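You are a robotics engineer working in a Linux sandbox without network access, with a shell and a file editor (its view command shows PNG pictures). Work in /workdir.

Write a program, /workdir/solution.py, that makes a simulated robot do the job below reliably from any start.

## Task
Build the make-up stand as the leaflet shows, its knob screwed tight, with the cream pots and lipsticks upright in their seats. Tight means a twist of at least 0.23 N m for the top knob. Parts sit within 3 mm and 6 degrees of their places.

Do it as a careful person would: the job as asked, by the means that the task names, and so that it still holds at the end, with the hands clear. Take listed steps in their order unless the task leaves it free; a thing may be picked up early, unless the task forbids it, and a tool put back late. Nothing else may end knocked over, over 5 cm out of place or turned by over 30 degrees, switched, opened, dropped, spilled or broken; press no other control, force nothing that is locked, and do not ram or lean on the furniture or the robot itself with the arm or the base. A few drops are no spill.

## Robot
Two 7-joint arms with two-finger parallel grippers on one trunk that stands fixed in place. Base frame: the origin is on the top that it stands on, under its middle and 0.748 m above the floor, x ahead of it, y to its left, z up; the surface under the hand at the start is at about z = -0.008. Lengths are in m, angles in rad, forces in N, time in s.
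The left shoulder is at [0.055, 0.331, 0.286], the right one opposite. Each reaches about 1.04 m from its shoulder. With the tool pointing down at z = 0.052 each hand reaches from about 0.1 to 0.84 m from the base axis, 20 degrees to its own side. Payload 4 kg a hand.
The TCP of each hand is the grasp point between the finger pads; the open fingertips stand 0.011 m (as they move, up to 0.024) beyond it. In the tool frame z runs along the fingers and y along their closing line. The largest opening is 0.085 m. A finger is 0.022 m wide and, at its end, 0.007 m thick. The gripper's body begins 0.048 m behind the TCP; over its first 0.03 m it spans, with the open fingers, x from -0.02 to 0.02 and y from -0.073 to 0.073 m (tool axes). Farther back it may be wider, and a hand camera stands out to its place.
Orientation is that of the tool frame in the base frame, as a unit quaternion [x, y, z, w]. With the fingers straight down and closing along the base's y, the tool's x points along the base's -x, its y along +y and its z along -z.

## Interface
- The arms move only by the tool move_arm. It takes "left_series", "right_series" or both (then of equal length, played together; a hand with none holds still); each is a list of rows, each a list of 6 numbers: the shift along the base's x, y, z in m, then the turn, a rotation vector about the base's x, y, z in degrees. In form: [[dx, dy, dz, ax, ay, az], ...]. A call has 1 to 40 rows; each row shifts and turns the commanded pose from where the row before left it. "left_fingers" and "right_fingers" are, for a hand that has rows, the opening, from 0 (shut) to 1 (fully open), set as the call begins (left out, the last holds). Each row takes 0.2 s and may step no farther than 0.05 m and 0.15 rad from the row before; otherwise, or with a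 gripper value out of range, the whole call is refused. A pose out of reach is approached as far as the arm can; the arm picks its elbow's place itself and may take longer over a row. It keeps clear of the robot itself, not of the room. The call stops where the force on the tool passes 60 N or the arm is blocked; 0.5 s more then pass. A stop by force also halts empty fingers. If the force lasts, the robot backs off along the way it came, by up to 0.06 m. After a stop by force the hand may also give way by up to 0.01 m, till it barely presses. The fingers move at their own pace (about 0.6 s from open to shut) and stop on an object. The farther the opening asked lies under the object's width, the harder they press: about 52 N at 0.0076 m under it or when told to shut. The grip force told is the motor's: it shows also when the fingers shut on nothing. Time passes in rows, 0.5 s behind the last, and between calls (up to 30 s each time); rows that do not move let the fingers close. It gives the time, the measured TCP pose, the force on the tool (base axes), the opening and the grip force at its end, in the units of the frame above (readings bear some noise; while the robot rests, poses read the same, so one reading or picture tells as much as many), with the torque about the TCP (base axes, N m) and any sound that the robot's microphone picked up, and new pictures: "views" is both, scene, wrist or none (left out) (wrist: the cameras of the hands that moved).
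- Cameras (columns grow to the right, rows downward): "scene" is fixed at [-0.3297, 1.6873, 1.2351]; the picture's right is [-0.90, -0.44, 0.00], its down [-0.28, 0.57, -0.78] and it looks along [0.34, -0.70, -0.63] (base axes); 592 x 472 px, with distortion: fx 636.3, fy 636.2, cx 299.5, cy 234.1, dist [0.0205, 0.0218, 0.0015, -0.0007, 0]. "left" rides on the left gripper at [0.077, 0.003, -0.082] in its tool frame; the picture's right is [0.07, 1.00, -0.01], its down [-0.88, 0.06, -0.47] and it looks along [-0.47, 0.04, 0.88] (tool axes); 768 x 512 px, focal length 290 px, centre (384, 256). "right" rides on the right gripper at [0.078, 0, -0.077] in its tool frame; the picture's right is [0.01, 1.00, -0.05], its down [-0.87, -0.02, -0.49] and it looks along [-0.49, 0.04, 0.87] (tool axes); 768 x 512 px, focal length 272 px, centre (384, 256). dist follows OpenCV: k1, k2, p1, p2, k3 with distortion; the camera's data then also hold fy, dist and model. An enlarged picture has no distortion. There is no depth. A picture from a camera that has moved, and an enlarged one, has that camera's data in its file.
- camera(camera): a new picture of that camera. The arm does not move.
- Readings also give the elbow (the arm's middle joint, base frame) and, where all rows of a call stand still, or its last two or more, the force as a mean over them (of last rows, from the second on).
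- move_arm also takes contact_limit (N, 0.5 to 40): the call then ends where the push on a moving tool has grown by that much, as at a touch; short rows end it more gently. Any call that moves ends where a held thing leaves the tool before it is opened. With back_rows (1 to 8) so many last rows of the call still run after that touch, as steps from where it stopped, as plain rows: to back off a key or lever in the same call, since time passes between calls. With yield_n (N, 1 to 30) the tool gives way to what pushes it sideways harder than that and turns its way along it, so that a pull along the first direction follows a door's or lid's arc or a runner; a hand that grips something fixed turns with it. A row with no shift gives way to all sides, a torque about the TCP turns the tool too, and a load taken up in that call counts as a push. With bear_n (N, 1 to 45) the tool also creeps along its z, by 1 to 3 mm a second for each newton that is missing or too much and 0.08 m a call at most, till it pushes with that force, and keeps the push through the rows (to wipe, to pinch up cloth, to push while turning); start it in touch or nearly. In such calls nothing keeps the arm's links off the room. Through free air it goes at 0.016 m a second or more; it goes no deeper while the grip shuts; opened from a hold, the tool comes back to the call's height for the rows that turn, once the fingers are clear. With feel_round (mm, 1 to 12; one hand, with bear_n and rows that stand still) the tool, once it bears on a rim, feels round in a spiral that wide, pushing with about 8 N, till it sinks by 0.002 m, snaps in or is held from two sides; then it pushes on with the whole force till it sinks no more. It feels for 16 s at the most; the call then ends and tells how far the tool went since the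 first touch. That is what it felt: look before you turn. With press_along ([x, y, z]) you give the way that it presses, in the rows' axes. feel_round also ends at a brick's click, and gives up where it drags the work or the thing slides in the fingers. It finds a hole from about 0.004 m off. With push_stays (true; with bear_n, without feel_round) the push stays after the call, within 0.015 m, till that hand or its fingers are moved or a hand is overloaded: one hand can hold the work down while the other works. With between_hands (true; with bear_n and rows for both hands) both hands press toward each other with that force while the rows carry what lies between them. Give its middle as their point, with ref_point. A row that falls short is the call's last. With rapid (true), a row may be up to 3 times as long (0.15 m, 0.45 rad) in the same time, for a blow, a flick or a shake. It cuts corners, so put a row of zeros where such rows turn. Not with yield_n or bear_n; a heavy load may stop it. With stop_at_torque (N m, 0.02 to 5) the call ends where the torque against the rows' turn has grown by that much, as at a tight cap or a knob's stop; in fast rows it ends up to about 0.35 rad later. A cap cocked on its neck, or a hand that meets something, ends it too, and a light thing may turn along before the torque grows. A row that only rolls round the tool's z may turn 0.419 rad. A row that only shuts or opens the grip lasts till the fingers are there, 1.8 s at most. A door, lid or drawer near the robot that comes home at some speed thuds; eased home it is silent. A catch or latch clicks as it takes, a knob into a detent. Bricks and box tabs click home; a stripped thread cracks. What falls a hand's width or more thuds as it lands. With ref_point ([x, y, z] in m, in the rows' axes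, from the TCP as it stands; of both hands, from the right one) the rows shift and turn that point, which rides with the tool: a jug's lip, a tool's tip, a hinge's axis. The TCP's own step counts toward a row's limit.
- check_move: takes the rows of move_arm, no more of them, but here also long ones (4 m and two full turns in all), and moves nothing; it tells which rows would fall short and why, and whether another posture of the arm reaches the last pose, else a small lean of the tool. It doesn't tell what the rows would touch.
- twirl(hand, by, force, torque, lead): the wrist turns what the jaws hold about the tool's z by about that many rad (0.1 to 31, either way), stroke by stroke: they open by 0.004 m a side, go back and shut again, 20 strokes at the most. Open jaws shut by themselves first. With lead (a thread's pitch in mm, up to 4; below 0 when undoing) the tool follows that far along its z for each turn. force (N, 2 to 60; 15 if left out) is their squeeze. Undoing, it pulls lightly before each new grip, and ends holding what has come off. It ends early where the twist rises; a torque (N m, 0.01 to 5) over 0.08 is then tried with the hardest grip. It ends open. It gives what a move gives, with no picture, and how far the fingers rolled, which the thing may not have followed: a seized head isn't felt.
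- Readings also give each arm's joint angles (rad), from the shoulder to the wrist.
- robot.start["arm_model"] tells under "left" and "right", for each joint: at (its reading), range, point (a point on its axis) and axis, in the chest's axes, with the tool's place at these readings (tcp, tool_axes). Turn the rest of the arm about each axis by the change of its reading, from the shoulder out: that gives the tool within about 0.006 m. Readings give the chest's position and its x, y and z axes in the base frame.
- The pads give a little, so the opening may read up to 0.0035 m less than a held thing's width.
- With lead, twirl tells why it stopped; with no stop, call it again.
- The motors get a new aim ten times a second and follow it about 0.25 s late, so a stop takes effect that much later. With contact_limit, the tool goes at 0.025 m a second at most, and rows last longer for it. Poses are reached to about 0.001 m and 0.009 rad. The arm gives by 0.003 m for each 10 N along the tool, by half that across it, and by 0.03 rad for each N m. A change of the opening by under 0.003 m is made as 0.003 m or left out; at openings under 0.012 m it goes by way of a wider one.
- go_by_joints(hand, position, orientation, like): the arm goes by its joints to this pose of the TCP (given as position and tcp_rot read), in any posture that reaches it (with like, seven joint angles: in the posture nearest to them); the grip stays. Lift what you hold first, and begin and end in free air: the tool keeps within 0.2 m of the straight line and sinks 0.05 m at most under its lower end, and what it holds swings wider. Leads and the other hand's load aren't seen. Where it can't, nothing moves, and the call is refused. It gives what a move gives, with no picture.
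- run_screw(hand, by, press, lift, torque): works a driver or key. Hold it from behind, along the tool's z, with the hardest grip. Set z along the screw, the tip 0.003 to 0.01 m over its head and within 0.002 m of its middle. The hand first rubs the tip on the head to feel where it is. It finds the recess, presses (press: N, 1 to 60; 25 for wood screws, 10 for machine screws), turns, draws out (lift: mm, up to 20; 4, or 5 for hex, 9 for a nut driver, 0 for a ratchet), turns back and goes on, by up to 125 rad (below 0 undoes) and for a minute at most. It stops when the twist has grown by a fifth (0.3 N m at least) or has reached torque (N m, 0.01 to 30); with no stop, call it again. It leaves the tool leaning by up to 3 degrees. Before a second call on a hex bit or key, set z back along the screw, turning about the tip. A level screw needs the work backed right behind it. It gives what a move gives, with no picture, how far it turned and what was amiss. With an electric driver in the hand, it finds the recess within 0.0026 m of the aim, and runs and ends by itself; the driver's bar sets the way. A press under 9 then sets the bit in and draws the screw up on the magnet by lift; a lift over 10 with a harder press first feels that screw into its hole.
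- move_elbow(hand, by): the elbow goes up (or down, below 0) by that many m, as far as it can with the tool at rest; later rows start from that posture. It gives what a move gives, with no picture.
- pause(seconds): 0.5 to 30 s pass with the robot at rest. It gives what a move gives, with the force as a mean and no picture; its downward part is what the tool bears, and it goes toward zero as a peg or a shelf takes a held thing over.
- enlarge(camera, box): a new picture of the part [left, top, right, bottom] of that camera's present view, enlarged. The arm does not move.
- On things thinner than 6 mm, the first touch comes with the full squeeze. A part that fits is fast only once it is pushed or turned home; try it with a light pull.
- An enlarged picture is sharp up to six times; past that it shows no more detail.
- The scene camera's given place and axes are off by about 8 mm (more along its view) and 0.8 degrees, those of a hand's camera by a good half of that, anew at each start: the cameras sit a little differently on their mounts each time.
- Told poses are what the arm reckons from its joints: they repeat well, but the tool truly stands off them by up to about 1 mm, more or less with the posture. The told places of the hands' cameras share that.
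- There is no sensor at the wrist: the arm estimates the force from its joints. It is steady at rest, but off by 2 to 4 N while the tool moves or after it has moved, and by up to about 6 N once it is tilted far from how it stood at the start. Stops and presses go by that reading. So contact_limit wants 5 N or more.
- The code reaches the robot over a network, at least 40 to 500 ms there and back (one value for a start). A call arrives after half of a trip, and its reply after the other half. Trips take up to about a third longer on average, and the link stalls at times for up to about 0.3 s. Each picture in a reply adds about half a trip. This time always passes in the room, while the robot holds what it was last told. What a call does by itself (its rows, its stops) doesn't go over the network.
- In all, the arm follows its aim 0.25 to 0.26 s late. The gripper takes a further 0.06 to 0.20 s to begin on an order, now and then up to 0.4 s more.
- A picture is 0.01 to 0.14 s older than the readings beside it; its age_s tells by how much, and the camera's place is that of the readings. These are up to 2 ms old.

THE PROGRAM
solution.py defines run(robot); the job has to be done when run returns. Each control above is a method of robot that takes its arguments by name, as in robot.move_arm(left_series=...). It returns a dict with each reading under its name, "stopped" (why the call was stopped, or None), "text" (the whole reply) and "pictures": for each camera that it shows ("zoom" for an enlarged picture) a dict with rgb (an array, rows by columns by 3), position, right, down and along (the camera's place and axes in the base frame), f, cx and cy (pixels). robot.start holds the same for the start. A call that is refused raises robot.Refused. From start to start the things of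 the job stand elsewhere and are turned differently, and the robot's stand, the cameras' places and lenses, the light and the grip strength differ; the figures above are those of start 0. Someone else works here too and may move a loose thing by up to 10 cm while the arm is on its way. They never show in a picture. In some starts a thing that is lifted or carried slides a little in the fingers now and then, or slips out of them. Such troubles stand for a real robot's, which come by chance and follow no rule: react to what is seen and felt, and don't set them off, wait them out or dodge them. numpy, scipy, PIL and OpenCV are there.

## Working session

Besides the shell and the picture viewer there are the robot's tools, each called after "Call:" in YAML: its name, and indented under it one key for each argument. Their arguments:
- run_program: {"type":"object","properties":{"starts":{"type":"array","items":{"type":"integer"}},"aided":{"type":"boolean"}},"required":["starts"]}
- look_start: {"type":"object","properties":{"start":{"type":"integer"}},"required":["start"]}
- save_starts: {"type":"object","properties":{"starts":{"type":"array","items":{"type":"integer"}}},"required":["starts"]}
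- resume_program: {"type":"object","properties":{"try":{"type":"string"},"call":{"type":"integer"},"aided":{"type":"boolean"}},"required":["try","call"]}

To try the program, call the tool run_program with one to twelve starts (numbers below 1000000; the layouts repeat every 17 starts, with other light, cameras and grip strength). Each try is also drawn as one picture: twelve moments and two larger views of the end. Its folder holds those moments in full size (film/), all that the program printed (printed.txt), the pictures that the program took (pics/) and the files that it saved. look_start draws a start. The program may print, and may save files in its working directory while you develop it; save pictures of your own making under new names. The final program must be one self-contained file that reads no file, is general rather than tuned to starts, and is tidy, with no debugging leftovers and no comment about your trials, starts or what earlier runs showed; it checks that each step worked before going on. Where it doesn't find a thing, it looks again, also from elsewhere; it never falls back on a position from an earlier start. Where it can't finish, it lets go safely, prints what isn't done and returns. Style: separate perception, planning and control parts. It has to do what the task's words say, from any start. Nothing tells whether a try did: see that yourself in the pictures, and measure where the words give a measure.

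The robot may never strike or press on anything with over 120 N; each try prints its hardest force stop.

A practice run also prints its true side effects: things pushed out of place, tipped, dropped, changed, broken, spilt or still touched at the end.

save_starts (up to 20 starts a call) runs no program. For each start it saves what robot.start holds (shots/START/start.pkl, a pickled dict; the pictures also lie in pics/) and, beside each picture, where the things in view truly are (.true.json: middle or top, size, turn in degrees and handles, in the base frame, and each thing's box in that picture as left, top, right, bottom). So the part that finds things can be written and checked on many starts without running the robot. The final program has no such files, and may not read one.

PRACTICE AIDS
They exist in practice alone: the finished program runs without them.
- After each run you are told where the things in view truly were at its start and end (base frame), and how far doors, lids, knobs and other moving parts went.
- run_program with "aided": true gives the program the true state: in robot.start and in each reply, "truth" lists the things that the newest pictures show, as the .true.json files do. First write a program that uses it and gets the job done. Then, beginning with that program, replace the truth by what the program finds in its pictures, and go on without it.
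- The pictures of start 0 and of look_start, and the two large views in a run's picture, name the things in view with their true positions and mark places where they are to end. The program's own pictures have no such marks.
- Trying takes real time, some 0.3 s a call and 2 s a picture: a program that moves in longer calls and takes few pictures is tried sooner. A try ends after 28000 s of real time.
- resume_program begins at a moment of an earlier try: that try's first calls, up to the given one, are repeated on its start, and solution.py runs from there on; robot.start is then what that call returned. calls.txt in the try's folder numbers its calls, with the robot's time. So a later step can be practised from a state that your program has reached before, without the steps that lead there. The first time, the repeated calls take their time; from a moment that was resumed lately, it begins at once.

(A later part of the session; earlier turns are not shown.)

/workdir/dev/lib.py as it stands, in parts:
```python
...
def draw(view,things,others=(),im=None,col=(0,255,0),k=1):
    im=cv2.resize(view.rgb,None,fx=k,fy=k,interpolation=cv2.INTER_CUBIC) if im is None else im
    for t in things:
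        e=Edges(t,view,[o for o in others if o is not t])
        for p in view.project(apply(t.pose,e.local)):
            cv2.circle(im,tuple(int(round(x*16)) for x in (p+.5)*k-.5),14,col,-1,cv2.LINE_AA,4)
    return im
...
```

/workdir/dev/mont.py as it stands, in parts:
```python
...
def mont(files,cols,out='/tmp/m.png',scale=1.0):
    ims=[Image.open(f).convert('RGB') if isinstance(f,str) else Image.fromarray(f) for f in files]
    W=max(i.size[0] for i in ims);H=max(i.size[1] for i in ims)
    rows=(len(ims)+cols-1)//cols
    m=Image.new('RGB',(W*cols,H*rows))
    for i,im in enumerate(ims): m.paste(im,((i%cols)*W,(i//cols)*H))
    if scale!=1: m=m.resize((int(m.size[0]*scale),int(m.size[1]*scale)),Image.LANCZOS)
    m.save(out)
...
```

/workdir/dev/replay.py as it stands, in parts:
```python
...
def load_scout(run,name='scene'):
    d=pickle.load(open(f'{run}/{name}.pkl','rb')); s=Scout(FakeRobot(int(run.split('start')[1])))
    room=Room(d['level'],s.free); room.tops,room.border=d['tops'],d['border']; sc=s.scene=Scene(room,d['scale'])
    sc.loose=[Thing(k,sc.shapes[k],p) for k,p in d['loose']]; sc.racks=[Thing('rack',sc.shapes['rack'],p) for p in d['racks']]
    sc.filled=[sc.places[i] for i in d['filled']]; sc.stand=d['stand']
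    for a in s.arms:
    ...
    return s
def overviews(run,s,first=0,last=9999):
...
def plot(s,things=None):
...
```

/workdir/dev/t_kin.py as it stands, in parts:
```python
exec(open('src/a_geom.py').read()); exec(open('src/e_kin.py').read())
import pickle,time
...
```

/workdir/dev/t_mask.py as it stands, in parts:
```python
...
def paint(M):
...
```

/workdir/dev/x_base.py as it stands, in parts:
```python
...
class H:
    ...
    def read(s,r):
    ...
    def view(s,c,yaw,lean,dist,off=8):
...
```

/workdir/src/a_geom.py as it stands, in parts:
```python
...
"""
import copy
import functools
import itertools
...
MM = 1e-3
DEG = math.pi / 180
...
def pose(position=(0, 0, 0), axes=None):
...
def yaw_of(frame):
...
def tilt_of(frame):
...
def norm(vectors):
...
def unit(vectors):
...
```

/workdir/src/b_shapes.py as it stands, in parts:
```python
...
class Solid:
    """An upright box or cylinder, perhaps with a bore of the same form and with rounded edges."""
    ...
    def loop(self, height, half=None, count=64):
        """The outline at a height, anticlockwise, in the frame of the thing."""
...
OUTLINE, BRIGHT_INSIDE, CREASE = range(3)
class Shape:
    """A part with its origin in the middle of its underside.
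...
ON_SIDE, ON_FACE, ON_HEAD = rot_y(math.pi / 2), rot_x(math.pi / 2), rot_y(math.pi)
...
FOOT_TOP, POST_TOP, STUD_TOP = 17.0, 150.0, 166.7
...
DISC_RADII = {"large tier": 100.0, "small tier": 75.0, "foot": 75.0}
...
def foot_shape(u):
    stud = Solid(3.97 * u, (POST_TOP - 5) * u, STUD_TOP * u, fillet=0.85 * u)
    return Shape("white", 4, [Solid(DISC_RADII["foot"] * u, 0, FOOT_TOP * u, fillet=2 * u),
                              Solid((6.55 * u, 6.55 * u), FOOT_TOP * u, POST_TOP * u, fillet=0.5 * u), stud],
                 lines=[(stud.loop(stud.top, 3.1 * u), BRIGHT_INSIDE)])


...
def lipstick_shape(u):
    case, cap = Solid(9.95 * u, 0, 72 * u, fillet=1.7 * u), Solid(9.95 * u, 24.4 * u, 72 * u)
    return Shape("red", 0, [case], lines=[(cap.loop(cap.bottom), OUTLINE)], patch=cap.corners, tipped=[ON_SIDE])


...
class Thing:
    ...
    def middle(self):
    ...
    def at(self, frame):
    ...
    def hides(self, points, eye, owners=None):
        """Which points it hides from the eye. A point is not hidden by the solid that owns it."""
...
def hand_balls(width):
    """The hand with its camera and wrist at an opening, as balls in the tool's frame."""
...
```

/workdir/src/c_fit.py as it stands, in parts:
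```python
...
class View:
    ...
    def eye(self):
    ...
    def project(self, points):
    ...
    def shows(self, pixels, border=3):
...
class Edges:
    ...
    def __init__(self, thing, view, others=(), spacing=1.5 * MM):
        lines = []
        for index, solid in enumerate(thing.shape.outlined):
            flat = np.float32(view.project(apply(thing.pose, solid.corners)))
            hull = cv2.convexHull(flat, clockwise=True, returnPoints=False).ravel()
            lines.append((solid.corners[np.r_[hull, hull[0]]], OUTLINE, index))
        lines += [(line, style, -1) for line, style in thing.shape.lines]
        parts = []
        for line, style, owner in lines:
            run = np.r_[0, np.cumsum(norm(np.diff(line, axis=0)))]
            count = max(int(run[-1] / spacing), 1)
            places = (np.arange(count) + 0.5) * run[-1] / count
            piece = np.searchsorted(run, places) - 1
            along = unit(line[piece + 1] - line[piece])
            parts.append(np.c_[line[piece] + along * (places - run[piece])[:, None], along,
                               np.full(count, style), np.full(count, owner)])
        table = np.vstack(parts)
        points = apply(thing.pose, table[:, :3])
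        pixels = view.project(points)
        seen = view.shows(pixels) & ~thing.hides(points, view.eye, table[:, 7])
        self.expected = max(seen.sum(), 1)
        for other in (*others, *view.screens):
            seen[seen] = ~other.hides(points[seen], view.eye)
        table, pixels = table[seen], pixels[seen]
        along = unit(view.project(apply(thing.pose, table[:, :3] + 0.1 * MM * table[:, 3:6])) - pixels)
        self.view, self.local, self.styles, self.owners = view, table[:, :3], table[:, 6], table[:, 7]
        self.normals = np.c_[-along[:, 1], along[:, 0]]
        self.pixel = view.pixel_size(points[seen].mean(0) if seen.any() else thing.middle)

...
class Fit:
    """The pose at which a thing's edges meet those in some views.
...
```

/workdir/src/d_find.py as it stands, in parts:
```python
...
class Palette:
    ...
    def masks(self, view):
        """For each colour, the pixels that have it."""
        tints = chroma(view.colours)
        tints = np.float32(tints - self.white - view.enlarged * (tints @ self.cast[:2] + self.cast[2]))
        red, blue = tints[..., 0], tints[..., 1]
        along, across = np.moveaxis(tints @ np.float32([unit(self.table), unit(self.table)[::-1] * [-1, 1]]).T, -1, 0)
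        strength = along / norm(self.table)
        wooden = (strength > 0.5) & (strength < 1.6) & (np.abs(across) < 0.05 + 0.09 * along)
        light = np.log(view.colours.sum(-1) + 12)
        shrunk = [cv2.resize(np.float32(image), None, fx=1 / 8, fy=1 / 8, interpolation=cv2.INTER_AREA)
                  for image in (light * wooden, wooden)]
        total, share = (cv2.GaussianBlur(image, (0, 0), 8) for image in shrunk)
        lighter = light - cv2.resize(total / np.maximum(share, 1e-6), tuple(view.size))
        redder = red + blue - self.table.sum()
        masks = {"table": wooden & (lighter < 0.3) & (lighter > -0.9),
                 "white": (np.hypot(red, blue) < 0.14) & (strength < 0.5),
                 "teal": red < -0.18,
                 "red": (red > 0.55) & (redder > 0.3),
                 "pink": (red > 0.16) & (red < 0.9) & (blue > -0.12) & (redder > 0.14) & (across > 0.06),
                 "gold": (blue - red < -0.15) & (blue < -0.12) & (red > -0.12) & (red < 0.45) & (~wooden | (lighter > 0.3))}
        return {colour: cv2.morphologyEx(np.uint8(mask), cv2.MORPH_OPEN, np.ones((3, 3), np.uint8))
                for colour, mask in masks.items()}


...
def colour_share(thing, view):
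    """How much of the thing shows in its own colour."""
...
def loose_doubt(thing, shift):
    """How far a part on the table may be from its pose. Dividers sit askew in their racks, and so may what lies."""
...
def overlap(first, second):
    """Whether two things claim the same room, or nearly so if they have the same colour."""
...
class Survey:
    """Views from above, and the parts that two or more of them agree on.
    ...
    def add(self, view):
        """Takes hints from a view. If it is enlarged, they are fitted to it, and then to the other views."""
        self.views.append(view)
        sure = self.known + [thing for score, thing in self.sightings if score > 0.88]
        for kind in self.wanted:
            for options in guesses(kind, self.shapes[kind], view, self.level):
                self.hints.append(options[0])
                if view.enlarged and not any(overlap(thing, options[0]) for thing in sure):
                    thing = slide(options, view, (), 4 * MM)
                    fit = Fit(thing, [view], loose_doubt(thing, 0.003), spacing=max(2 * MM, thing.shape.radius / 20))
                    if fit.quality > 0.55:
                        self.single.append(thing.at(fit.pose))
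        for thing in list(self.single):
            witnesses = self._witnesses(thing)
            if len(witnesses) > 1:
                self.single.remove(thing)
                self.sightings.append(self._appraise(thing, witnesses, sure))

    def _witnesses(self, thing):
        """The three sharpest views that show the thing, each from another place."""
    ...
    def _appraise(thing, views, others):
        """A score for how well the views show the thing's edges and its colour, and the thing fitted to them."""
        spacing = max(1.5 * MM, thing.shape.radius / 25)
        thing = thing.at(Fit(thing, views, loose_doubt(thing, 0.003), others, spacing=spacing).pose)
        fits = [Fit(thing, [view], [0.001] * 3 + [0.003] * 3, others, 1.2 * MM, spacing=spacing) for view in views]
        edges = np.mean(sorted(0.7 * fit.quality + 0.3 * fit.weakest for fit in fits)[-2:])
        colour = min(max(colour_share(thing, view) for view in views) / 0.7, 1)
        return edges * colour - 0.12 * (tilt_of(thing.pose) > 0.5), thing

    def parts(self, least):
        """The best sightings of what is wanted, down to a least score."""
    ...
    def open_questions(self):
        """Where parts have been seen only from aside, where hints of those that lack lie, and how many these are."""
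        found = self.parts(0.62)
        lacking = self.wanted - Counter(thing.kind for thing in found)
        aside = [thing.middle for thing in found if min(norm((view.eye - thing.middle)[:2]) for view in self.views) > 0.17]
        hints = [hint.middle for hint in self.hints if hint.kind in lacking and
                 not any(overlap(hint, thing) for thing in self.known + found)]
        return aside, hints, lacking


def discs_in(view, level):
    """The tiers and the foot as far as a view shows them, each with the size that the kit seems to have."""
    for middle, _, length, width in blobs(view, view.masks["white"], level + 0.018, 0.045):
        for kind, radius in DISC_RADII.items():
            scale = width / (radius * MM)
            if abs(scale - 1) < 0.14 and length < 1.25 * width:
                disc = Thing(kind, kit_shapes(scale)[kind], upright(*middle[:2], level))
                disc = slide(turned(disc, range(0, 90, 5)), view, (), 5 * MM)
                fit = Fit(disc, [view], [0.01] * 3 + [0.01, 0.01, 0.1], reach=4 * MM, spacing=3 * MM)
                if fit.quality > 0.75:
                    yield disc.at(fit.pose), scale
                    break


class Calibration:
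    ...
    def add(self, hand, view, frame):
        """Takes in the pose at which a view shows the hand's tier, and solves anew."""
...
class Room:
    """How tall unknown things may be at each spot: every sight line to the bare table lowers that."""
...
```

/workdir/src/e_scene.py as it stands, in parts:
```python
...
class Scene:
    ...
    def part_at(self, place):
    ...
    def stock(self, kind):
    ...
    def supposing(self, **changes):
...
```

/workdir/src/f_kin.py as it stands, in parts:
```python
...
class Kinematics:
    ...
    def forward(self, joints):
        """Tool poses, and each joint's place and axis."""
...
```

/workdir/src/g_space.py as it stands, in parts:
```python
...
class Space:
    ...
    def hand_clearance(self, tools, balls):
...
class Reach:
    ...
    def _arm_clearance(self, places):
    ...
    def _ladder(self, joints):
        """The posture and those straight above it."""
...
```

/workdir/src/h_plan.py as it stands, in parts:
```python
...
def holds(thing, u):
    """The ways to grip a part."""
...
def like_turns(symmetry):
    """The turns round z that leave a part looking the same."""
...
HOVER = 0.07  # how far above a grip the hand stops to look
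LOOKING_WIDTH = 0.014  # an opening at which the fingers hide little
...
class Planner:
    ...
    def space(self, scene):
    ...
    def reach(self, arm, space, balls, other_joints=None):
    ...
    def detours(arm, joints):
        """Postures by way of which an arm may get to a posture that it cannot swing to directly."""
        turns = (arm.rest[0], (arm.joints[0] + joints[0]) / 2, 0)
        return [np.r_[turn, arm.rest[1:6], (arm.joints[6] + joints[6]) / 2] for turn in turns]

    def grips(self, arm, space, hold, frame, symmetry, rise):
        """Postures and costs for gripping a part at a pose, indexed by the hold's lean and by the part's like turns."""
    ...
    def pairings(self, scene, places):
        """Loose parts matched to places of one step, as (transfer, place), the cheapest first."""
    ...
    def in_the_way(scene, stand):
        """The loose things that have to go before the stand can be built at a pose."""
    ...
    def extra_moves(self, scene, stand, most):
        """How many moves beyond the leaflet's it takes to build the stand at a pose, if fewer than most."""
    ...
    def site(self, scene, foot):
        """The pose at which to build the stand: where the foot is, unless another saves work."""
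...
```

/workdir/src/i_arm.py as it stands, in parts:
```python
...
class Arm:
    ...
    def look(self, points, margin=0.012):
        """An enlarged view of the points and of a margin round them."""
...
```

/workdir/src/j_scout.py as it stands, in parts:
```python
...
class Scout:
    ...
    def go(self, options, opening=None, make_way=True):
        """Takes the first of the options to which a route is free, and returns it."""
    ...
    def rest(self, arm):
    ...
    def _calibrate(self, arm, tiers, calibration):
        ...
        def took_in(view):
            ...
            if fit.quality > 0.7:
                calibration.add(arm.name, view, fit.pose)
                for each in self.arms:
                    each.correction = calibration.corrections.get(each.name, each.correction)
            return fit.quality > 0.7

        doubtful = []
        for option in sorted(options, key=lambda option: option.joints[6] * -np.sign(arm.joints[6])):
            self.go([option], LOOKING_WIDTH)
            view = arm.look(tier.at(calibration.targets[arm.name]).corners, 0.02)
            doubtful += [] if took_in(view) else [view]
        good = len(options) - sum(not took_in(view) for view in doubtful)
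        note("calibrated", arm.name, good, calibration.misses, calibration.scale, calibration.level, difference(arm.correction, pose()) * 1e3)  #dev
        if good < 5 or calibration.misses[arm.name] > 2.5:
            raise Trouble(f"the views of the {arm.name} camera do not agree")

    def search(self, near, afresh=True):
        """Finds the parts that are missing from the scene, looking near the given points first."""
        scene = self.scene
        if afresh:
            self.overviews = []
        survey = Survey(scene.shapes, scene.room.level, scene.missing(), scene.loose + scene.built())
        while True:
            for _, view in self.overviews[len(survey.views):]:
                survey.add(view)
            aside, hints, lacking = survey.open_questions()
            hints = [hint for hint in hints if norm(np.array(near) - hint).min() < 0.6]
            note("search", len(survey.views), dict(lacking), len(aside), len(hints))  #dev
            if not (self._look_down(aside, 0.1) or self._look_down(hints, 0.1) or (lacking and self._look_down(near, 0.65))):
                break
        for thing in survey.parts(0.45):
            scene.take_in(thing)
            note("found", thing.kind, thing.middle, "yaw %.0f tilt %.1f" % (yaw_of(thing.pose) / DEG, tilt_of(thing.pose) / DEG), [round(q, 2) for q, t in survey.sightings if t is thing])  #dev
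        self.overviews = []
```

```bash
cd /workdir && cat > /tmp/p.py <<'E'
import sys; sys.path.insert(0,'dev')
from replay import *
s=load_scout('runs/022_start3'); a=s.arms[1]; R=s.planner.reach(a,s.planner.space(s.scene),hand_balls(.014),s.arms[0].joints)
end=np.array([0.443,-0.144,0.005,2.315,0.326,0.596,2.469])
for j in (a.joints,end):
    L=np.array(R._ladder(j)); t,p,_=a.kinematics.forward(L); print(t[:,:3,3][[0,-1]],R._arm_clearance(p),R.space.hand_clearance(t,R.balls))
ims=[]
for st,kind in ((5,'lipstick'),(10,'lipstick'),(11,'lipstick'),(11,'foot')):
    run='runs/022_start%d'%st; s=load_scout(run); V=overviews(run,s)[:16]
    S=Survey(s.scene.shapes,s.scene.room.level,Counter({kind:9}),[]); S.views=V
    for t in s.scene.stock(kind)[-1:]:
        for v in S._witnesses(t):
            f=Fit(t,[v],[.001]*3+[.003]*3,(),1.2*MM); print(st,kind,v.file[-12:],round(f.quality,2),round(f.weakest,2),round(colour_share(t,v),2))
            p=v.project(t.corners); c=p.mean(0).astype(int); r=int(np.ptp(p,axis=0).max()*.7); 
            for im in (draw(v,[t.at(f.pose)]) if kind=='foot' else v.rgb,paint(v.masks)): ims.append(cv2.resize(cv2.getRectSubPix(im,(2*r,2*r),tuple(map(float,c))),(260,260),interpolation=cv2.INTER_NEAREST))
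mont(ims,6)
E
python /tmp/p.py
```

```text
[[ 0.302 -0.47   0.456]
 [ 0.302 -0.47   0.496]] [0.08 0.08] [0.086 0.123]
[[ 0.371 -0.245  0.244]
 [ 0.371 -0.245  0.244]] [0.077] [0.033]
5 lipstick 078_zoom.png 0.6 0.56 0.7
5 lipstick 012_zoom.png 0.56 0.5 0.72
5 lipstick 072_zoom.png 0.53 0.44 0.78
10 lipstick 078_zoom.png 0.47 0.29 0.73
10 lipstick 073_zoom.png 0.65 0.57 0.74
10 lipstick 006_zoom.png 0.52 0.39 0.83
11 lipstick 011_zoom.png 0.68 0.67 0.58
11 lipstick 066_zoom.png 0.55 0.44 0.64
11 lipstick 074_zoom.png 0.58 0.48 0.68
11 foot 066_zoom.png 0.9 0.68 0.9
11 foot 004_zoom.png 0.94 0.92 0.91
```

View /tmp/m.png

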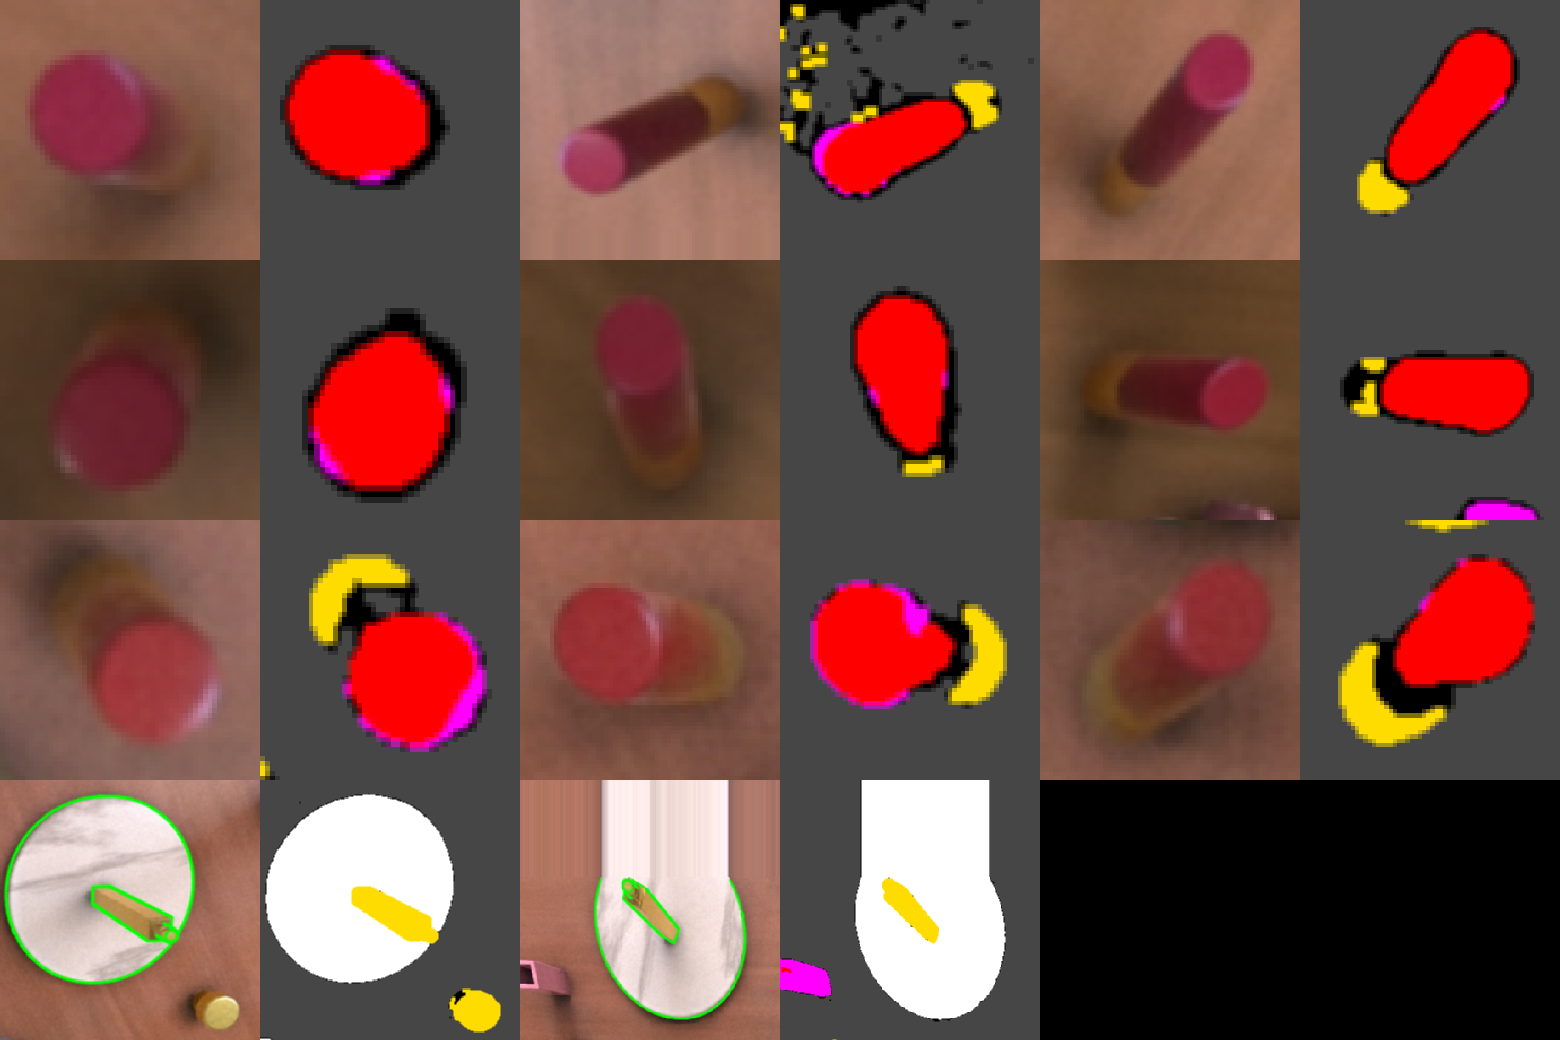

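```bash
cd /workdir && cat > /tmp/p.py <<'E'
import sys; sys.path.insert(0,'dev')
from replay import *
ims=[]
for st,kind in ((5,'lipstick'),(10,'lipstick'),(11,'lipstick')):
    run='runs/022_start%d'%st; s=load_scout(run); V=overviews(run,s)[:16]
    S=Survey(s.scene.shapes,s.scene.room.level,Counter({kind:9}),[]); S.views=V
    for t in s.scene.stock(kind)[-1:]:
        W=S._witnesses(t); t2=t.at(Fit(t,W,loose_doubt(t,.003)).pose); print(t.middle,t2.middle,S._appraise(t2,W,[])[0])
        for v in W:
            f=Fit(t2,[v],[.001]*3+[.003]*3,(),1.2*MM); print(st,kind,v.file[-12:],round(f.quality,2),round(f.weakest,2),round(colour_share(t,v),2))
            p=v.project(t.corners)*5; c=p.mean(0).astype(int); r=int(np.ptp(p,axis=0).max()*.7); 
            im=draw(v,[t.at(f.pose)],k=5); im=draw(v,[t],k=5,im=im,col=(0,0,255))
            ims.append(cv2.resize(cv2.getRectSubPix(im,(2*r,2*r),tuple(map(float,c))),(330,330)))
mont(ims,3)
E
python /tmp/p.py
```

```text
[0.225 0.121 0.028] [0.225 0.121 0.028] 0.5597737866056605
5 lipstick 078_zoom.png 0.61 0.57 0.7
5 lipstick 012_zoom.png 0.55 0.48 0.72
5 lipstick 072_zoom.png 0.52 0.43 0.78
[0.306 0.308 0.029] [0.306 0.307 0.029] 0.5740150778460027
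10 lipstick 078_zoom.png 0.51 0.4 0.73
10 lipstick 073_zoom.png 0.64 0.52 0.74
10 lipstick 006_zoom.png 0.58 0.38 0.83
[ 0.429 -0.212  0.027] [ 0.43  -0.212  0.027] 0.6157757112434481
11 lipstick 011_zoom.png 0.68 0.67 0.58
11 lipstick 066_zoom.png 0.55 0.44 0.64
11 lipstick 074_zoom.png 0.61 0.53 0.68
```

View /tmp/m.png

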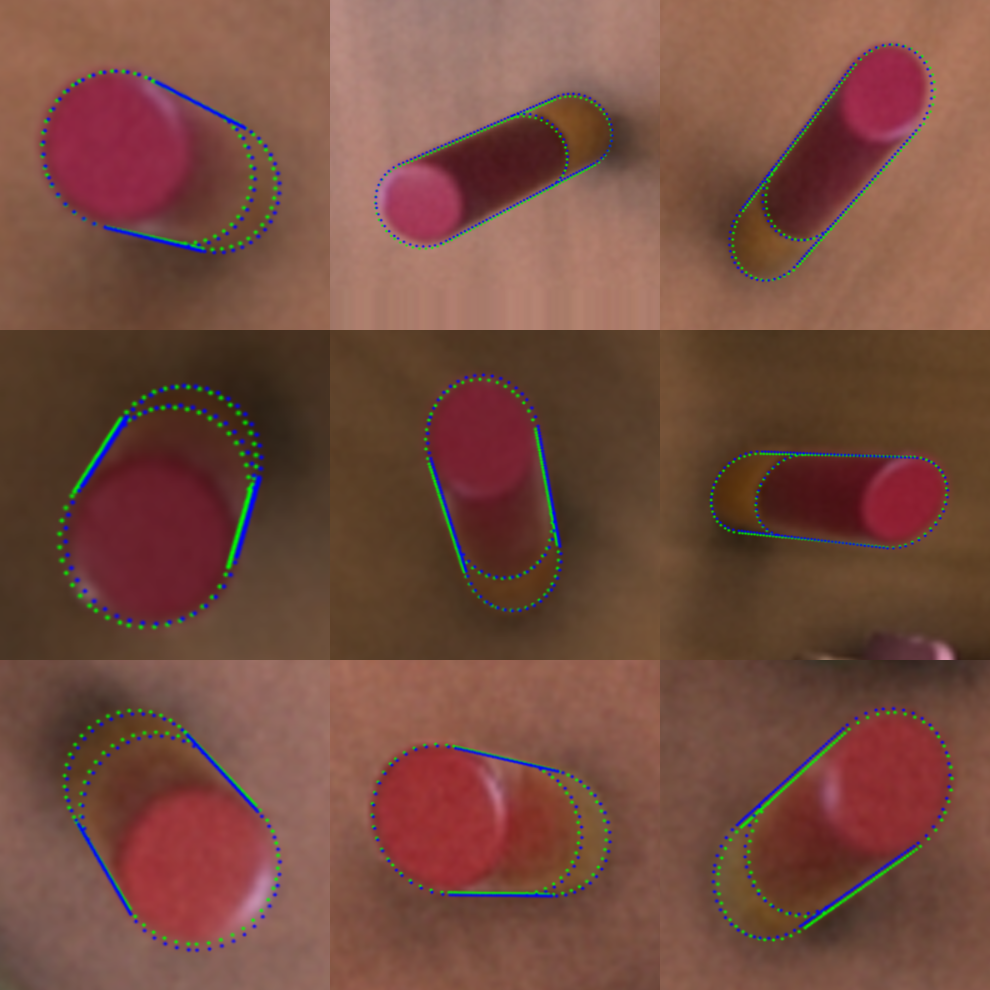

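```bash
cd /workdir && python - <<'E'
p='src/c_fit.py'; s=open(p).read()
s=s.replace('''        seen = view.shows(pixels) & ~thing.hides(points, view.eye, table[:, 7])
''','''        unshortened = norm(np.cross(unit(points - view.eye), table[:, 3:6] @ thing.pose[:3, :3].T))
        seen = np.diff(np.cumsum(np.minimum(unshortened + 0.1, 1)).astype(int), prepend=0) > 0
        seen &= view.shows(pixels) & ~thing.hides(points, view.eye, table[:, 7])
''')
open(p,'w').write(s)
p='src/b_shapes.py'; s=open(p).read()
s=s.replace('''    return Shape("red", 0, [case], lines=[(cap.loop(cap.bottom), OUTLINE)], patch=cap.corners, tipped=[ON_SIDE])''',
'''    return Shape("red", 0, [case], lines=[(cap.loop(cap.bottom), OUTLINE), (cap.loop(cap.top, 9.1 * u), CREASE)],
                 patch=cap.corners, tipped=[ON_SIDE])''')
s=s.replace('''    return Shape("white", 4, [Solid(DISC_RADII["foot"] * u, 0, FOOT_TOP * u, fillet=2 * u),
                              Solid((6.55''','''    return Shape("white or gold", 4, [Solid(DISC_RADII["foot"] * u, 0, FOOT_TOP * u, fillet=2 * u),
                                      Solid((6.55''')
open(p,'w').write(s)
p='src/d_find.py'; s=open(p).read()
s=s.replace('''        return {colour: cv2.morphologyEx(np.uint8(mask), cv2.MORPH_OPEN''','''        masks["white or gold"] = cv2.morphologyEx(np.uint8(masks["white"] | masks["gold"]), cv2.MORPH_CLOSE, np.ones((7, 7), np.uint8))
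        return {colour: cv2.morphologyEx(np.uint8(mask), cv2.MORPH_OPEN''')
s=s.replace('view.masks["white"], level + 0.018','view.masks["white or gold"], level + 0.018')
open(p,'w').write(s)
E
cat > dev/t_survey.py <<'E'
from replay import *
from multiprocessing import Pool
def one(run):
    s=load_scout(run); V=overviews(run,s)[:20]; sc=s.scene
    want=Counter(p.kind for p in sc.places); S=Survey(sc.shapes,sc.room.level,want,[])
    n=None
    for i,v in enumerate(V):
        S.add(v)
        if n is None and not S.open_questions()[2]: n=i+1
    good={}; bad=[]
    for q,t in S.sightings:
        m=[o for o in sc.loose if o.kind==t.kind and norm(o.middle-t.middle)<.008]
        if m: good[m[0]]=max(good.get(m[0],0),q)
        elif not any(overlap(t,o) for o in sc.loose): bad.append((round(q,2),t.kind))
    lo=sorted((round(good.get(o,0),2),o.kind) for o in sc.loose)[:3]
    return '%s n=%s/%d low %s bad %s'%(run[5:],n,len(V),' '.join('%.2f:%s'%x for x in lo),' '.join('%.2f:%s'%x for x in sorted(bad)[::-1][:3]))
with Pool(2) as p:
    for r in p.map(one,[r for r in sorted(glob.glob('runs/02[12]_*')) if not r.endswith(('1_start6','2_start3','1_start13'))]): print(r)
E
OMP_NUM_THREADS=1 python dev/t_survey.py
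```

```text
021_start0 n=20/20 low 0.77:pot 0.78:knob 0.79:pot bad 0.32:short divider 0.26:short divider 0.19:knob
021_start1 n=10/12 low 0.69:pot 0.76:pot 0.78:knob bad 0.35:knob 0.31:short divider 0.31:knob
021_start7 n=11/16 low 0.70:pot 0.75:lipstick 0.75:pot bad 0.52:short divider 0.41:lipstick 0.27:pot
021_start8 n=20/20 low 0.68:pot 0.77:lipstick 0.77:pot bad 0.28:knob
022_start10 n=11/20 low 0.69:pot 0.69:pot 0.71:lipstick bad 0.65:sleeve 0.44:long divider 0.41:sleeve
022_start11 n=None/20 low 0.00:pot 0.69:lipstick 0.70:pot bad 
022_start13 n=None/20 low 0.00:knob 0.00:lipstick 0.73:short divider bad 0.36:lipstick 0.30:short divider 0.27:short divider
022_start14 n=None/20 low 0.00:lipstick 0.73:lipstick 0.77:lipstick bad 0.47:short divider 0.43:short divider 0.43:short divider
022_start15 n=None/16 low 0.61:pot 0.71:pot 0.79:pot bad 0.40:short divider 0.37:short divider 0.31:short divider
022_start16 n=14/20 low 0.73:knob 0.74:pot 0.78:pot bad 0.33:short divider 0.30:short divider 0.30:short divider
022_start2 n=7/14 low 0.77:pot 0.79:lipstick 0.83:pot bad 0.61:sleeve 0.44:short divider 0.37:short divider
022_start4 n=17/18 low 0.72:pot 0.78:knob 0.83:pot bad 0.41:short divider 0.41:short divider 0.37:long divider
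022_start5 n=14/20 low 0.73:lipstick 0.76:lipstick 0.77:lipstick bad 0.40:sleeve 0.38:short divider 0.29:short divider
022_start6 n=17/18 low 0.78:lipstick 0.80:lipstick 0.81:lipstick bad 0.48:long divider 0.27:knob 0.26:lipstick
022_start9 n=11/14 low 0.68:pot 0.70:pot 0.74:pot bad 0.36:pot 0.30:long divider
```

```bash
cd /workdir && cat dev/x_manip.py | cut -c1-220 | head -120; echo; cut -c1-220 dev/x_manip4.py | head -60
```

```text
CAL=pickle.load(open('/workdir/dev/cal12.pkl','rb'))
def run(robot):
    L,R=H(robot,'left'),H(robot,'right'); s=1.048; K=kit_shapes(s); u=s*MM
    def park(h,sg): h.go(raised(h.cmd,.38-h.cmd[2,3])); h.swing(pose((.36,sg*.5,.4),tool_axes(sg*90*DEG)))
    def look(h,tag,pts):
        p=robot.camera(camera=h.name)['pictures'][h.name]; SH.append(dict(p,tag=tag+'_full',hand=h.name,T=h.T,w=h.w))
        v=View(p,told_camera(p)@CAL[h.name]); px=v.project(pts)
        box=[int(x) for x in (*np.maximum(px.min(0)-12,0),*np.minimum(px.max(0)+12,(768,512)))]
        z=robot.enlarge(camera=h.name,box=box)['pictures']['zoom']; SH.append(dict(z,tag=tag,hand=h.name,T=h.T,w=h.w))
        return View(z,told_camera(z)@CAL[h.name],Thing('hand',hand_shape(h.w,.001),h.T))
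    def fit(h,tag,t,doubt,others=(),reach=4*MM):
        v=look(h,tag,apply(t.pose,t.shape.corners))
        f=Fit(t,[v],doubt,others,reach=reach)
        log('FIT',tag,'q %.2f n %d'%(f.quality,f.count),'d',(f.pose-t.pose)[:3,3]*1e3,'rot deg',rotvec(f.pose[:3,:3]@t.pose[:3,:3].T)/DEG,'sd',f.doubt*1e3)
        SH[-1]['fit']=(t.kind,f.pose)
        return t.at(f.pose)
    try:
        park(R,-1)
        tier=Thing('large tier',K['large tier'],upright(.525,.292,0,-88*DEG))
        foot=Thing('foot',K['foot'],upright(.24,-.009,0,99*DEG))
        for ang,yawoff in ((-88+180+22.5,90),):
            a=ang*DEG
            G=pose(tier.pose[:3,3]+heading(a)*98.45*u+UP*(3*u+.003+finger_reach(0.003)),tool_axes(a-yawoff*DEG))
            L.go(raised(L.cmd,.3-L.cmd[2,3]),fingers=.016); L.swing(raised(G,.15)); L.go(raised(G,.03),still=1)
            tier=fit(L,'tier0',tier,[.003,.003,.001,.003,.003,.03])
            L.go(G,contact_limit=10); L.grip(0); L.go(L.cmd,still=2)
            t1=fit(L,'tier1',tier,[.003]*3+[.03]*3); rel=inverse(L.T)@t1.pose
            L.go(raised(G,.03),step=.01,still=1)
            t1=fit(L,'tier2',tier.at(L.T@rel),[.005]*3+[.1]*3,reach=8*MM); rel=inverse(L.T)@t1.pose
            L.go(raised(G,.2),still=5)
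            t1=fit(L,'tier3',tier.at(L.T@rel),[.005]*3+[.1]*3); rel=inverse(L.T)@t1.pose
        goal=upright(.24,-.009,15.9*u,-81*DEG)
        over=raised(goal,.17)
        L.go(over@inverse(rel),still=2)
        t1=fit(L,'tier4',tier.at(L.T@rel),[.005]*3+[.1]*3); rel=inverse(L.T)@t1.pose
        L.go(raised(goal,.162)@inverse(rel),still=1)
        L.go(raised(goal,.12)@inverse(rel),contact_limit=8)
        t1=fit(L,'tier5',tier.at(L.T@rel),[.005]*3+[.1]*3,[foot])
        L.go(raised(goal,-.002)@inverse(rel),contact_limit=8)
        t1=fit(L,'tier6',tier.at(L.T@rel),[.005]*3+[.1]*3,[foot])
        L.grip(.016); L.go(raised(L.cmd,.2),still=1)
        t1=fit(L,'tier7',tier.at(goal),[.005]*3+[.1]*3,[foot])
    finally: save()

def run(robot):
    L,R=H(robot,'left'),H(robot,'right'); s=1.048; K=kit_shapes(s); u=s*MM
    def roll(a,step,sink=0,still=0,**k):
        n=int(math.ceil(abs(a)/step)); y0=yaw_of(R.T)
        r=R.read(robot.move_arm(right_series=[[0,0,-sink/n,0,0,-math.degrees(a)/n]]*n+[[0]*6]*still,**k))
        log('roll %.2f'%a,'did %.3f'%wrap(y0-yaw_of(R.T)),'F',R.F,'M',r['right_moment'],'LF',r['left_wrist_force'],R.w,(r['stopped'] or '')[:90],'HEARD' if 'heard' in r['text'] else '',[(t['yaw']) for t in r.get('truth',
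        R.cmd=R.T.copy(); return r
    R.grip(.045); R.go(pose((.2408,-.0062,.2065),tool_axes(yaw_of(R.T)))); roll(2.,.4)
    G=pose(np.array([.241,-.006,.055])+heading(42*DEG)*.085,tool_axes(42*DEG,50*DEG))@pose((0,0,-.017))
    L.grip(.016); L.swing(raised(G@pose((0,0,-.1)),.05)); L.go(G@pose((0,0,-.04))); L.go(G,contact_limit=8); L.grip(.008)
    R.grip(0)
    r=roll(-.02,.02,still=4); log(r['text'],list(r))
    for i in range(14): roll(-.06,.02,still=3,views='wrist')
    log('roll back')
    for i in range(44):
        r=roll(.06,.02,still=3,views='wrist')
        if 'heard' in r['text']: log('roll',r['text']); break
    robot.camera(camera='scene')
```

```bash
cd /workdir && python - <<'E'
p='src/d_find.py'; s=open(p).read()
s=s.replace('''        """A score for how well the views show the thing's edges and its colour, and the thing fitted to them."""''',
'''        """A score for how well the views show the thing's edges and its colour, and the thing fitted to them.

        Round parts are glossy and get an allowance for the edges that this costs them.
        """''')
s=s.replace("return edges * colour - 0.12 * (tilt_of(thing.pose) > 0.5), thing","return edges * colour + 0.1 * (not thing.shape.symmetry) - 0.12 * (tilt_of(thing.pose) > 0.5), thing")
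s=s.replace("self.parts(0.62)","self.parts(0.7)").replace("if score > 0.88]","if score > 0.9]")
open(p,'w').write(s)
p='src/j_scout.py'; s=open(p).read()
s=s.replace("survey.parts(0.45)","survey.parts(0.52)")
s=s.replace('''            self.go([option], LOOKING_WIDTH)
            view = arm.look(tier.at(calibration.targets[arm.name]).corners, 0.02)
            doubtful += [] if took_in(view) else [view]
        good = len(options) - sum(not took_in(view) for view in doubtful)
''','''            with contextlib.suppress(NoRoute):
                self.go([option], LOOKING_WIDTH)
                view = arm.look(tier.at(calibration.targets[arm.name]).corners, 0.02)
                doubtful += [] if took_in(view) else [view]
        for view in doubtful:
            took_in(view)
        good = sum(sighting[0] == arm.name for sighting in calibration.sightings)
''')
open(p,'w').write(s)
p='src/a_geom.py'; s=open(p).read()
s=s.replace("import copy\n","import contextlib\nimport copy\n")
open(p,'w').write(s)
p='src/h_plan.py'; s=open(p).read()
s=s.replace('''        return [np.r_[turn, arm.rest[1:6], (arm.joints[6] + joints[6]) / 2] for turn in turns]''',
'''        return [np.r_[turn, arm.rest[1:6], roll] for roll in ((arm.joints[6] + joints[6]) / 2, joints[6], arm.joints[6])
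                for turn in turns]''')
open(p,'w').write(s)
E
cat > dev/t_site.py <<'E'
from replay import *
from multiprocessing import Pool
VERB[0]=len(sys.argv)>1
def one(run):
    s=load_scout(run); sc=s.scene; t=time.process_time(); foot=sc.stock('foot')[0]
    st=s.planner.site(sc,foot); t=time.process_time()-t
    return '%s foot %s site %s yaw %.0f extra %.1f clear %s cpu %.0f'%(run[5:],foot.pose[:2,3],'same' if st is foot.pose else st[:2,3],yaw_of(st)/DEG,s.planner.extra_moves(sc,st,20),[x.kind for x in s.planner.in_the_way(sc,st)],t)
R=sys.argv[1:] or [r for r in sorted(glob.glob('runs/02[012]_*')) if not r.endswith(('1_start6','2_start3','1_start13'))]
with Pool(2) as p:
    for r in p.imap(one,R): print(r,flush=True)
E
export OMP_NUM_THREADS=1; timeout 550 python dev/t_site.py
```

```text
multiprocessing.pool.RemoteTraceback: 
"""
Traceback (most recent call last):
  File "/workdir/dev/t_site.py", line 5, in one
    s=load_scout(run); sc=s.scene; t=time.process_time(); foot=sc.stock('foot')[0]
                                                               ~~~~~~~~~~~~~~~~^^^
IndexError: list index out of range
"""

The above exception was the direct cause of the following exception:

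Traceback (most recent call last):
  File "/workdir/dev/t_site.py", line 10, in <module>
    for r in p.imap(one,R): print(r,flush=True)
             ~~~~~~^^^^^^^
IndexError: list index out of range
```

```bash
cd /workdir && sed -i "s#runs/02\[012\]_#runs/02[12]_#" dev/t_site.py; export OMP_NUM_THREADS=1; timeout 550 python dev/t_site.py
```

```text
021_start0 foot [0.258 0.446] site same yaw -180 extra inf clear ['pot'] cpu 1
021_start1 foot [ 0.324 -0.04 ] site [0.24 0.  ] yaw 45 extra 8.0 clear ['sleeve', 'lipstick'] cpu 36
021_start7 foot [0.433 0.1  ] site [0.38 0.  ] yaw 0 extra 4.0 clear ['pot'] cpu 35
021_start8 foot [0.412 0.388] site same yaw -147 extra 3.0 clear [] cpu 7
022_start10 foot [0.292 0.114] site same yaw -78 extra 3.0 clear [] cpu 34
022_start11 foot [ 0.288 -0.036] site same yaw -119 extra 0.0 clear [] cpu 3
022_start13 foot [ 0.358 -0.029] site same yaw -166 extra 0.0 clear [] cpu 3
022_start14 foot [ 0.256 -0.138] site same yaw -101 extra 3.0 clear [] cpu 9
022_start15 foot [ 0.305 -0.056] site [ 0.32 -0.06] yaw 0 extra 6.0 clear [] cpu 33
022_start16 foot [0.332 0.455] site same yaw -92 extra 1.0 clear ['lipstick'] cpu 3
022_start2 foot [0.227 0.115] site [0.28 0.12] yaw 0 extra 3.0 clear [] cpu 17
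022_start4 foot [ 0.31  -0.014] site same yaw 108 extra 3.0 clear [] cpu 15
022_start5 foot [0.373 0.157] site same yaw -154 extra 4.0 clear ['pot'] cpu 36
022_start6 foot [ 0.313 -0.161] site same yaw 120 extra 3.0 clear [] cpu 15
022_start9 foot [0.33  0.122] site same yaw 127 extra 9.0 clear [] cpu 29
```

```bash
cd /workdir && cat > dev/t_why.py <<'E'
from replay import *
for run in sys.argv[1:]:
    s=load_scout('runs/'+run); sc=s.scene; P=s.planner; foot=sc.stock('foot')[0]
    sc=sc.supposing(stand=foot.pose,filled=sc.steps[0],loose=[t for t in sc.loose if t is not foot and t not in P.in_the_way(sc,foot.pose)])
    for places in sc.steps[1:]:
        kind=places[0].kind; pr=P.pairings(sc,places)
        if len(pr)<len(sc.stock(kind)):
            print(run,kind,len(pr)); sp=P.space(sc.supposing(filled=sc.filled+places))
            f=lambda t,fr,rise:' '.join(''.join('#' if c<np.inf else '.' for h in holds(t,sc.unit) for c in P.grips(a,sp,h,fr,t.shape.symmetry,rise)[1].min(1)) for a in s.arms)
            for t in sc.stock(kind):
                h=holds(t,sc.unit)[0]; tools=t.pose@like_turns(t.shape.symmetry)@h.grasps[:,None]
                print('  pick',t.middle[:2],f(t,t.pose,HOVER),(sp.hand_clearance(tools.reshape(-1,4,4),hand_balls(h.opening)).reshape(tools.shape[:2]).max(1)*1e3).round(0))
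            for p in places: print('  put ',sc.part_at(p).middle[:2],f(t,sc.part_at(p).pose,max(p.entry+.03,HOVER)))
        sc=sc.supposing(filled=sc.filled+places,loose=[t for t in sc.loose if t.kind!=kind])
E
python dev/t_why.py 021_start1 022_start10 022_start9 022_start14 021_start0
```

```text
021_start1 long divider 3
  pick [ 0.243 -0.285] ######### ####.#### [2. 2. 2. 2. 2. 2. 2. 2. 2.]
  pick [ 0.24  -0.324] ...###... ###...### [2. 2. 2. 2. 2. 2. 2. 2. 2.]
  pick [0.286 0.298] ####.#### ..#####.. [2. 2. 2. 2. 2. 2. 2. 2. 2.]
  pick [0.28  0.222] ######### ######### [2. 2. 2. 2. 2. 2. 2. 2. 2.]
  put  [ 0.266 -0.033] ###..#### .##..####
  put  [ 0.317 -0.098] ###..#### .##..###.
  put  [ 0.382 -0.047] ......... .........
  put  [0.331 0.018] ###..#### ###..####
021_start1 short divider 2
  pick [ 0.242 -0.248] ......... ......... [0. 0. 0. 0. 0. 0. 0. 0. 0.]
  pick [0.283 0.26 ] ####.#### ######### [2. 2. 2. 2. 2. 2. 2. 2. 2.]
  pick [0.288 0.337] .###.###. ...###... [2. 2. 2. 2. 2. 2. 2. 2. 2.]
  pick [ 0.244 -0.364] ......... ......... [-9. -9. -9.  2.  2.  2. -9. -9. -9.]
  put  [ 0.279 -0.035] ######### #########
  put  [ 0.318 -0.085] ######### #########
  put  [ 0.369 -0.045] ######### #########
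  put  [0.329 0.005] ######### #########
022_start10 short divider 3
  pick [0.371 0.383] ......... ......... [0. 1. 0. 0. 1. 0. 0. 1. 0.]
  pick [0.367 0.347] ######### ..#...#.. [2. 2. 2. 2. 2. 2. 2. 2. 2.]
  pick [ 0.18  -0.116] ....#.... ....#.... [0. 1. 0. 0. 1. 0. 0. 0. 0.]
  pick [ 0.195 -0.083] ######### ######### [2. 2. 2. 2. 2. 2. 2. 2. 2.]
  put  [0.301 0.074] ######### #########
  put  [0.333 0.123] ######### #########
  put  [0.284 0.154] ######### #########
  put  [0.252 0.106] ######### #########
022_start9 long divider 3
  pick [ 0.219 -0.234] ######### ###...### [2. 2. 2. 2. 2. 2. 2. 2. 2.]
  pick [ 0.199 -0.335] ......... ......... [-15. -15.  -9.  -3.   2.  -1.  -9. -15. -15.]
  pick [ 0.207 -0.268] ######### ###...### [2. 2. 2. 2. 2. 2. 2. 2. 2.]
  pick [0.323 0.315] .#######. ...###... [2. 2. 2. 2. 2. 2. 2. 2. 2.]
  put  [0.299 0.163] ...###... ..#####..
  put  [0.289 0.091] ######### #########
  put  [0.361 0.08 ] ..#####.. ..#####..
  put  [0.371 0.152] ######### ..#####..
022_start9 short divider 2
  pick [0.324 0.282] ######### ..#####.. [2. 2. 2. 2. 2. 2. 2. 2. 2.]
  pick [ 0.209 -0.302] .###.###. ###...### [2. 2. 2. 2. 2. 2. 2. 2. 2.]
  pick [0.311 0.381] ......... ......... [-19.  -9. -11. -16. -27. -16. -11.  -9. -19.]
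  pick [0.322 0.35 ] ......... ......... [0. 0. 0. 0. 0. 0. 0. 0. 0.]
  put  [0.306 0.153] ######### #########
  put  [0.298 0.097] ######### #########
  put  [0.354 0.089] .#######. #########
  put  [0.362 0.145] ######### #########
022_start14 long divider 3
  pick [0.25  0.149] ######### ######### [2. 2. 2. 2. 2. 2. 2. 2. 2.]
  pick [0.269 0.121] ######### ######### [2. 2. 2. 2. 2. 2. 2. 2. 2.]
  pick [0.213 0.204] ......... ######### [2. 2. 2. 2. 2. 2. 2. 2. 2.]
  pick [0.224 0.173] ......... ......... [0. 0. 0. 0. 0. 0. 0. 0. 0.]
  put  [ 0.246 -0.188] ..######. .........
  put  [ 0.306 -0.147] .#######. .#######.
  put  [ 0.265 -0.088] ######### #########
  put  [ 0.206 -0.128] .#######. ....#....
021_start0 long divider 2
  pick [0.284 0.704] .#######. ......... [2. 2. 2. 2. 2. 2. 2. 2. 2.]
  pick [0.239 0.758] ######### ......... [2. 2. 2. 2. 2. 2. 2. 2. 2.]
  pick [0.216 0.787] ######### ......... [2. 2. 2. 2. 2. 2. 2. 2. 2.]
  pick [0.261 0.73 ] ######### ......... [2. 2. 2. 2. 2. 2. 2. 2. 2.]
  put  [0.203 0.446] ......... .........
  put  [0.258 0.391] ......... ###..####
  put  [0.313 0.446] ..#.###.. .........
  put  [0.258 0.501] ###.##### .........
021_start0 short divider 2
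  pick [0.264 0.177] ######### ######### [2. 2. 2. 2. 2. 2. 2. 2. 2.]
  pick [0.247 0.208] ......... ......... [1. 1. 1. 0. 0. 0. 1. 1. 1.]
  pick [0.231 0.24 ] ......... ......... [1. 1. 1. 0. 1. 0. 1. 1. 1.]
  pick [0.214 0.273] ###...#.# ..#####.. [2. 2. 2. 2. 2. 2. 2. 2. 2.]
  put  [0.215 0.446] ######### .........
  put  [0.258 0.404] ######### ###...###
  put  [0.3   0.446] .#######. .........
  put  [0.258 0.489] ######### ##.....##
```

```bash
cd /workdir && cat > /tmp/p.py <<'E'
import sys; sys.path.insert(0,'dev')
from replay import *
ims=[]
for r in ('021_start1','022_start9'):
    s=load_scout('runs/'+r); im=plot(s)
    for v in overviews('runs/'+r,s)[::2]:
        c=(v.eye[:2]-Room.CORNER)/.002; cv2.circle(im,(int(1199-c[1]-80),int(799-c[0]-70)),5,(255,255,255),-1)
    ims+=[im,cv2.resize(s.arms[0].robot.start['pictures']['scene']['rgb'][100:400,70:520],(915,610))]
mont(ims,2,scale=.85)
E
python /tmp/p.py
```

```text
(no output)
```

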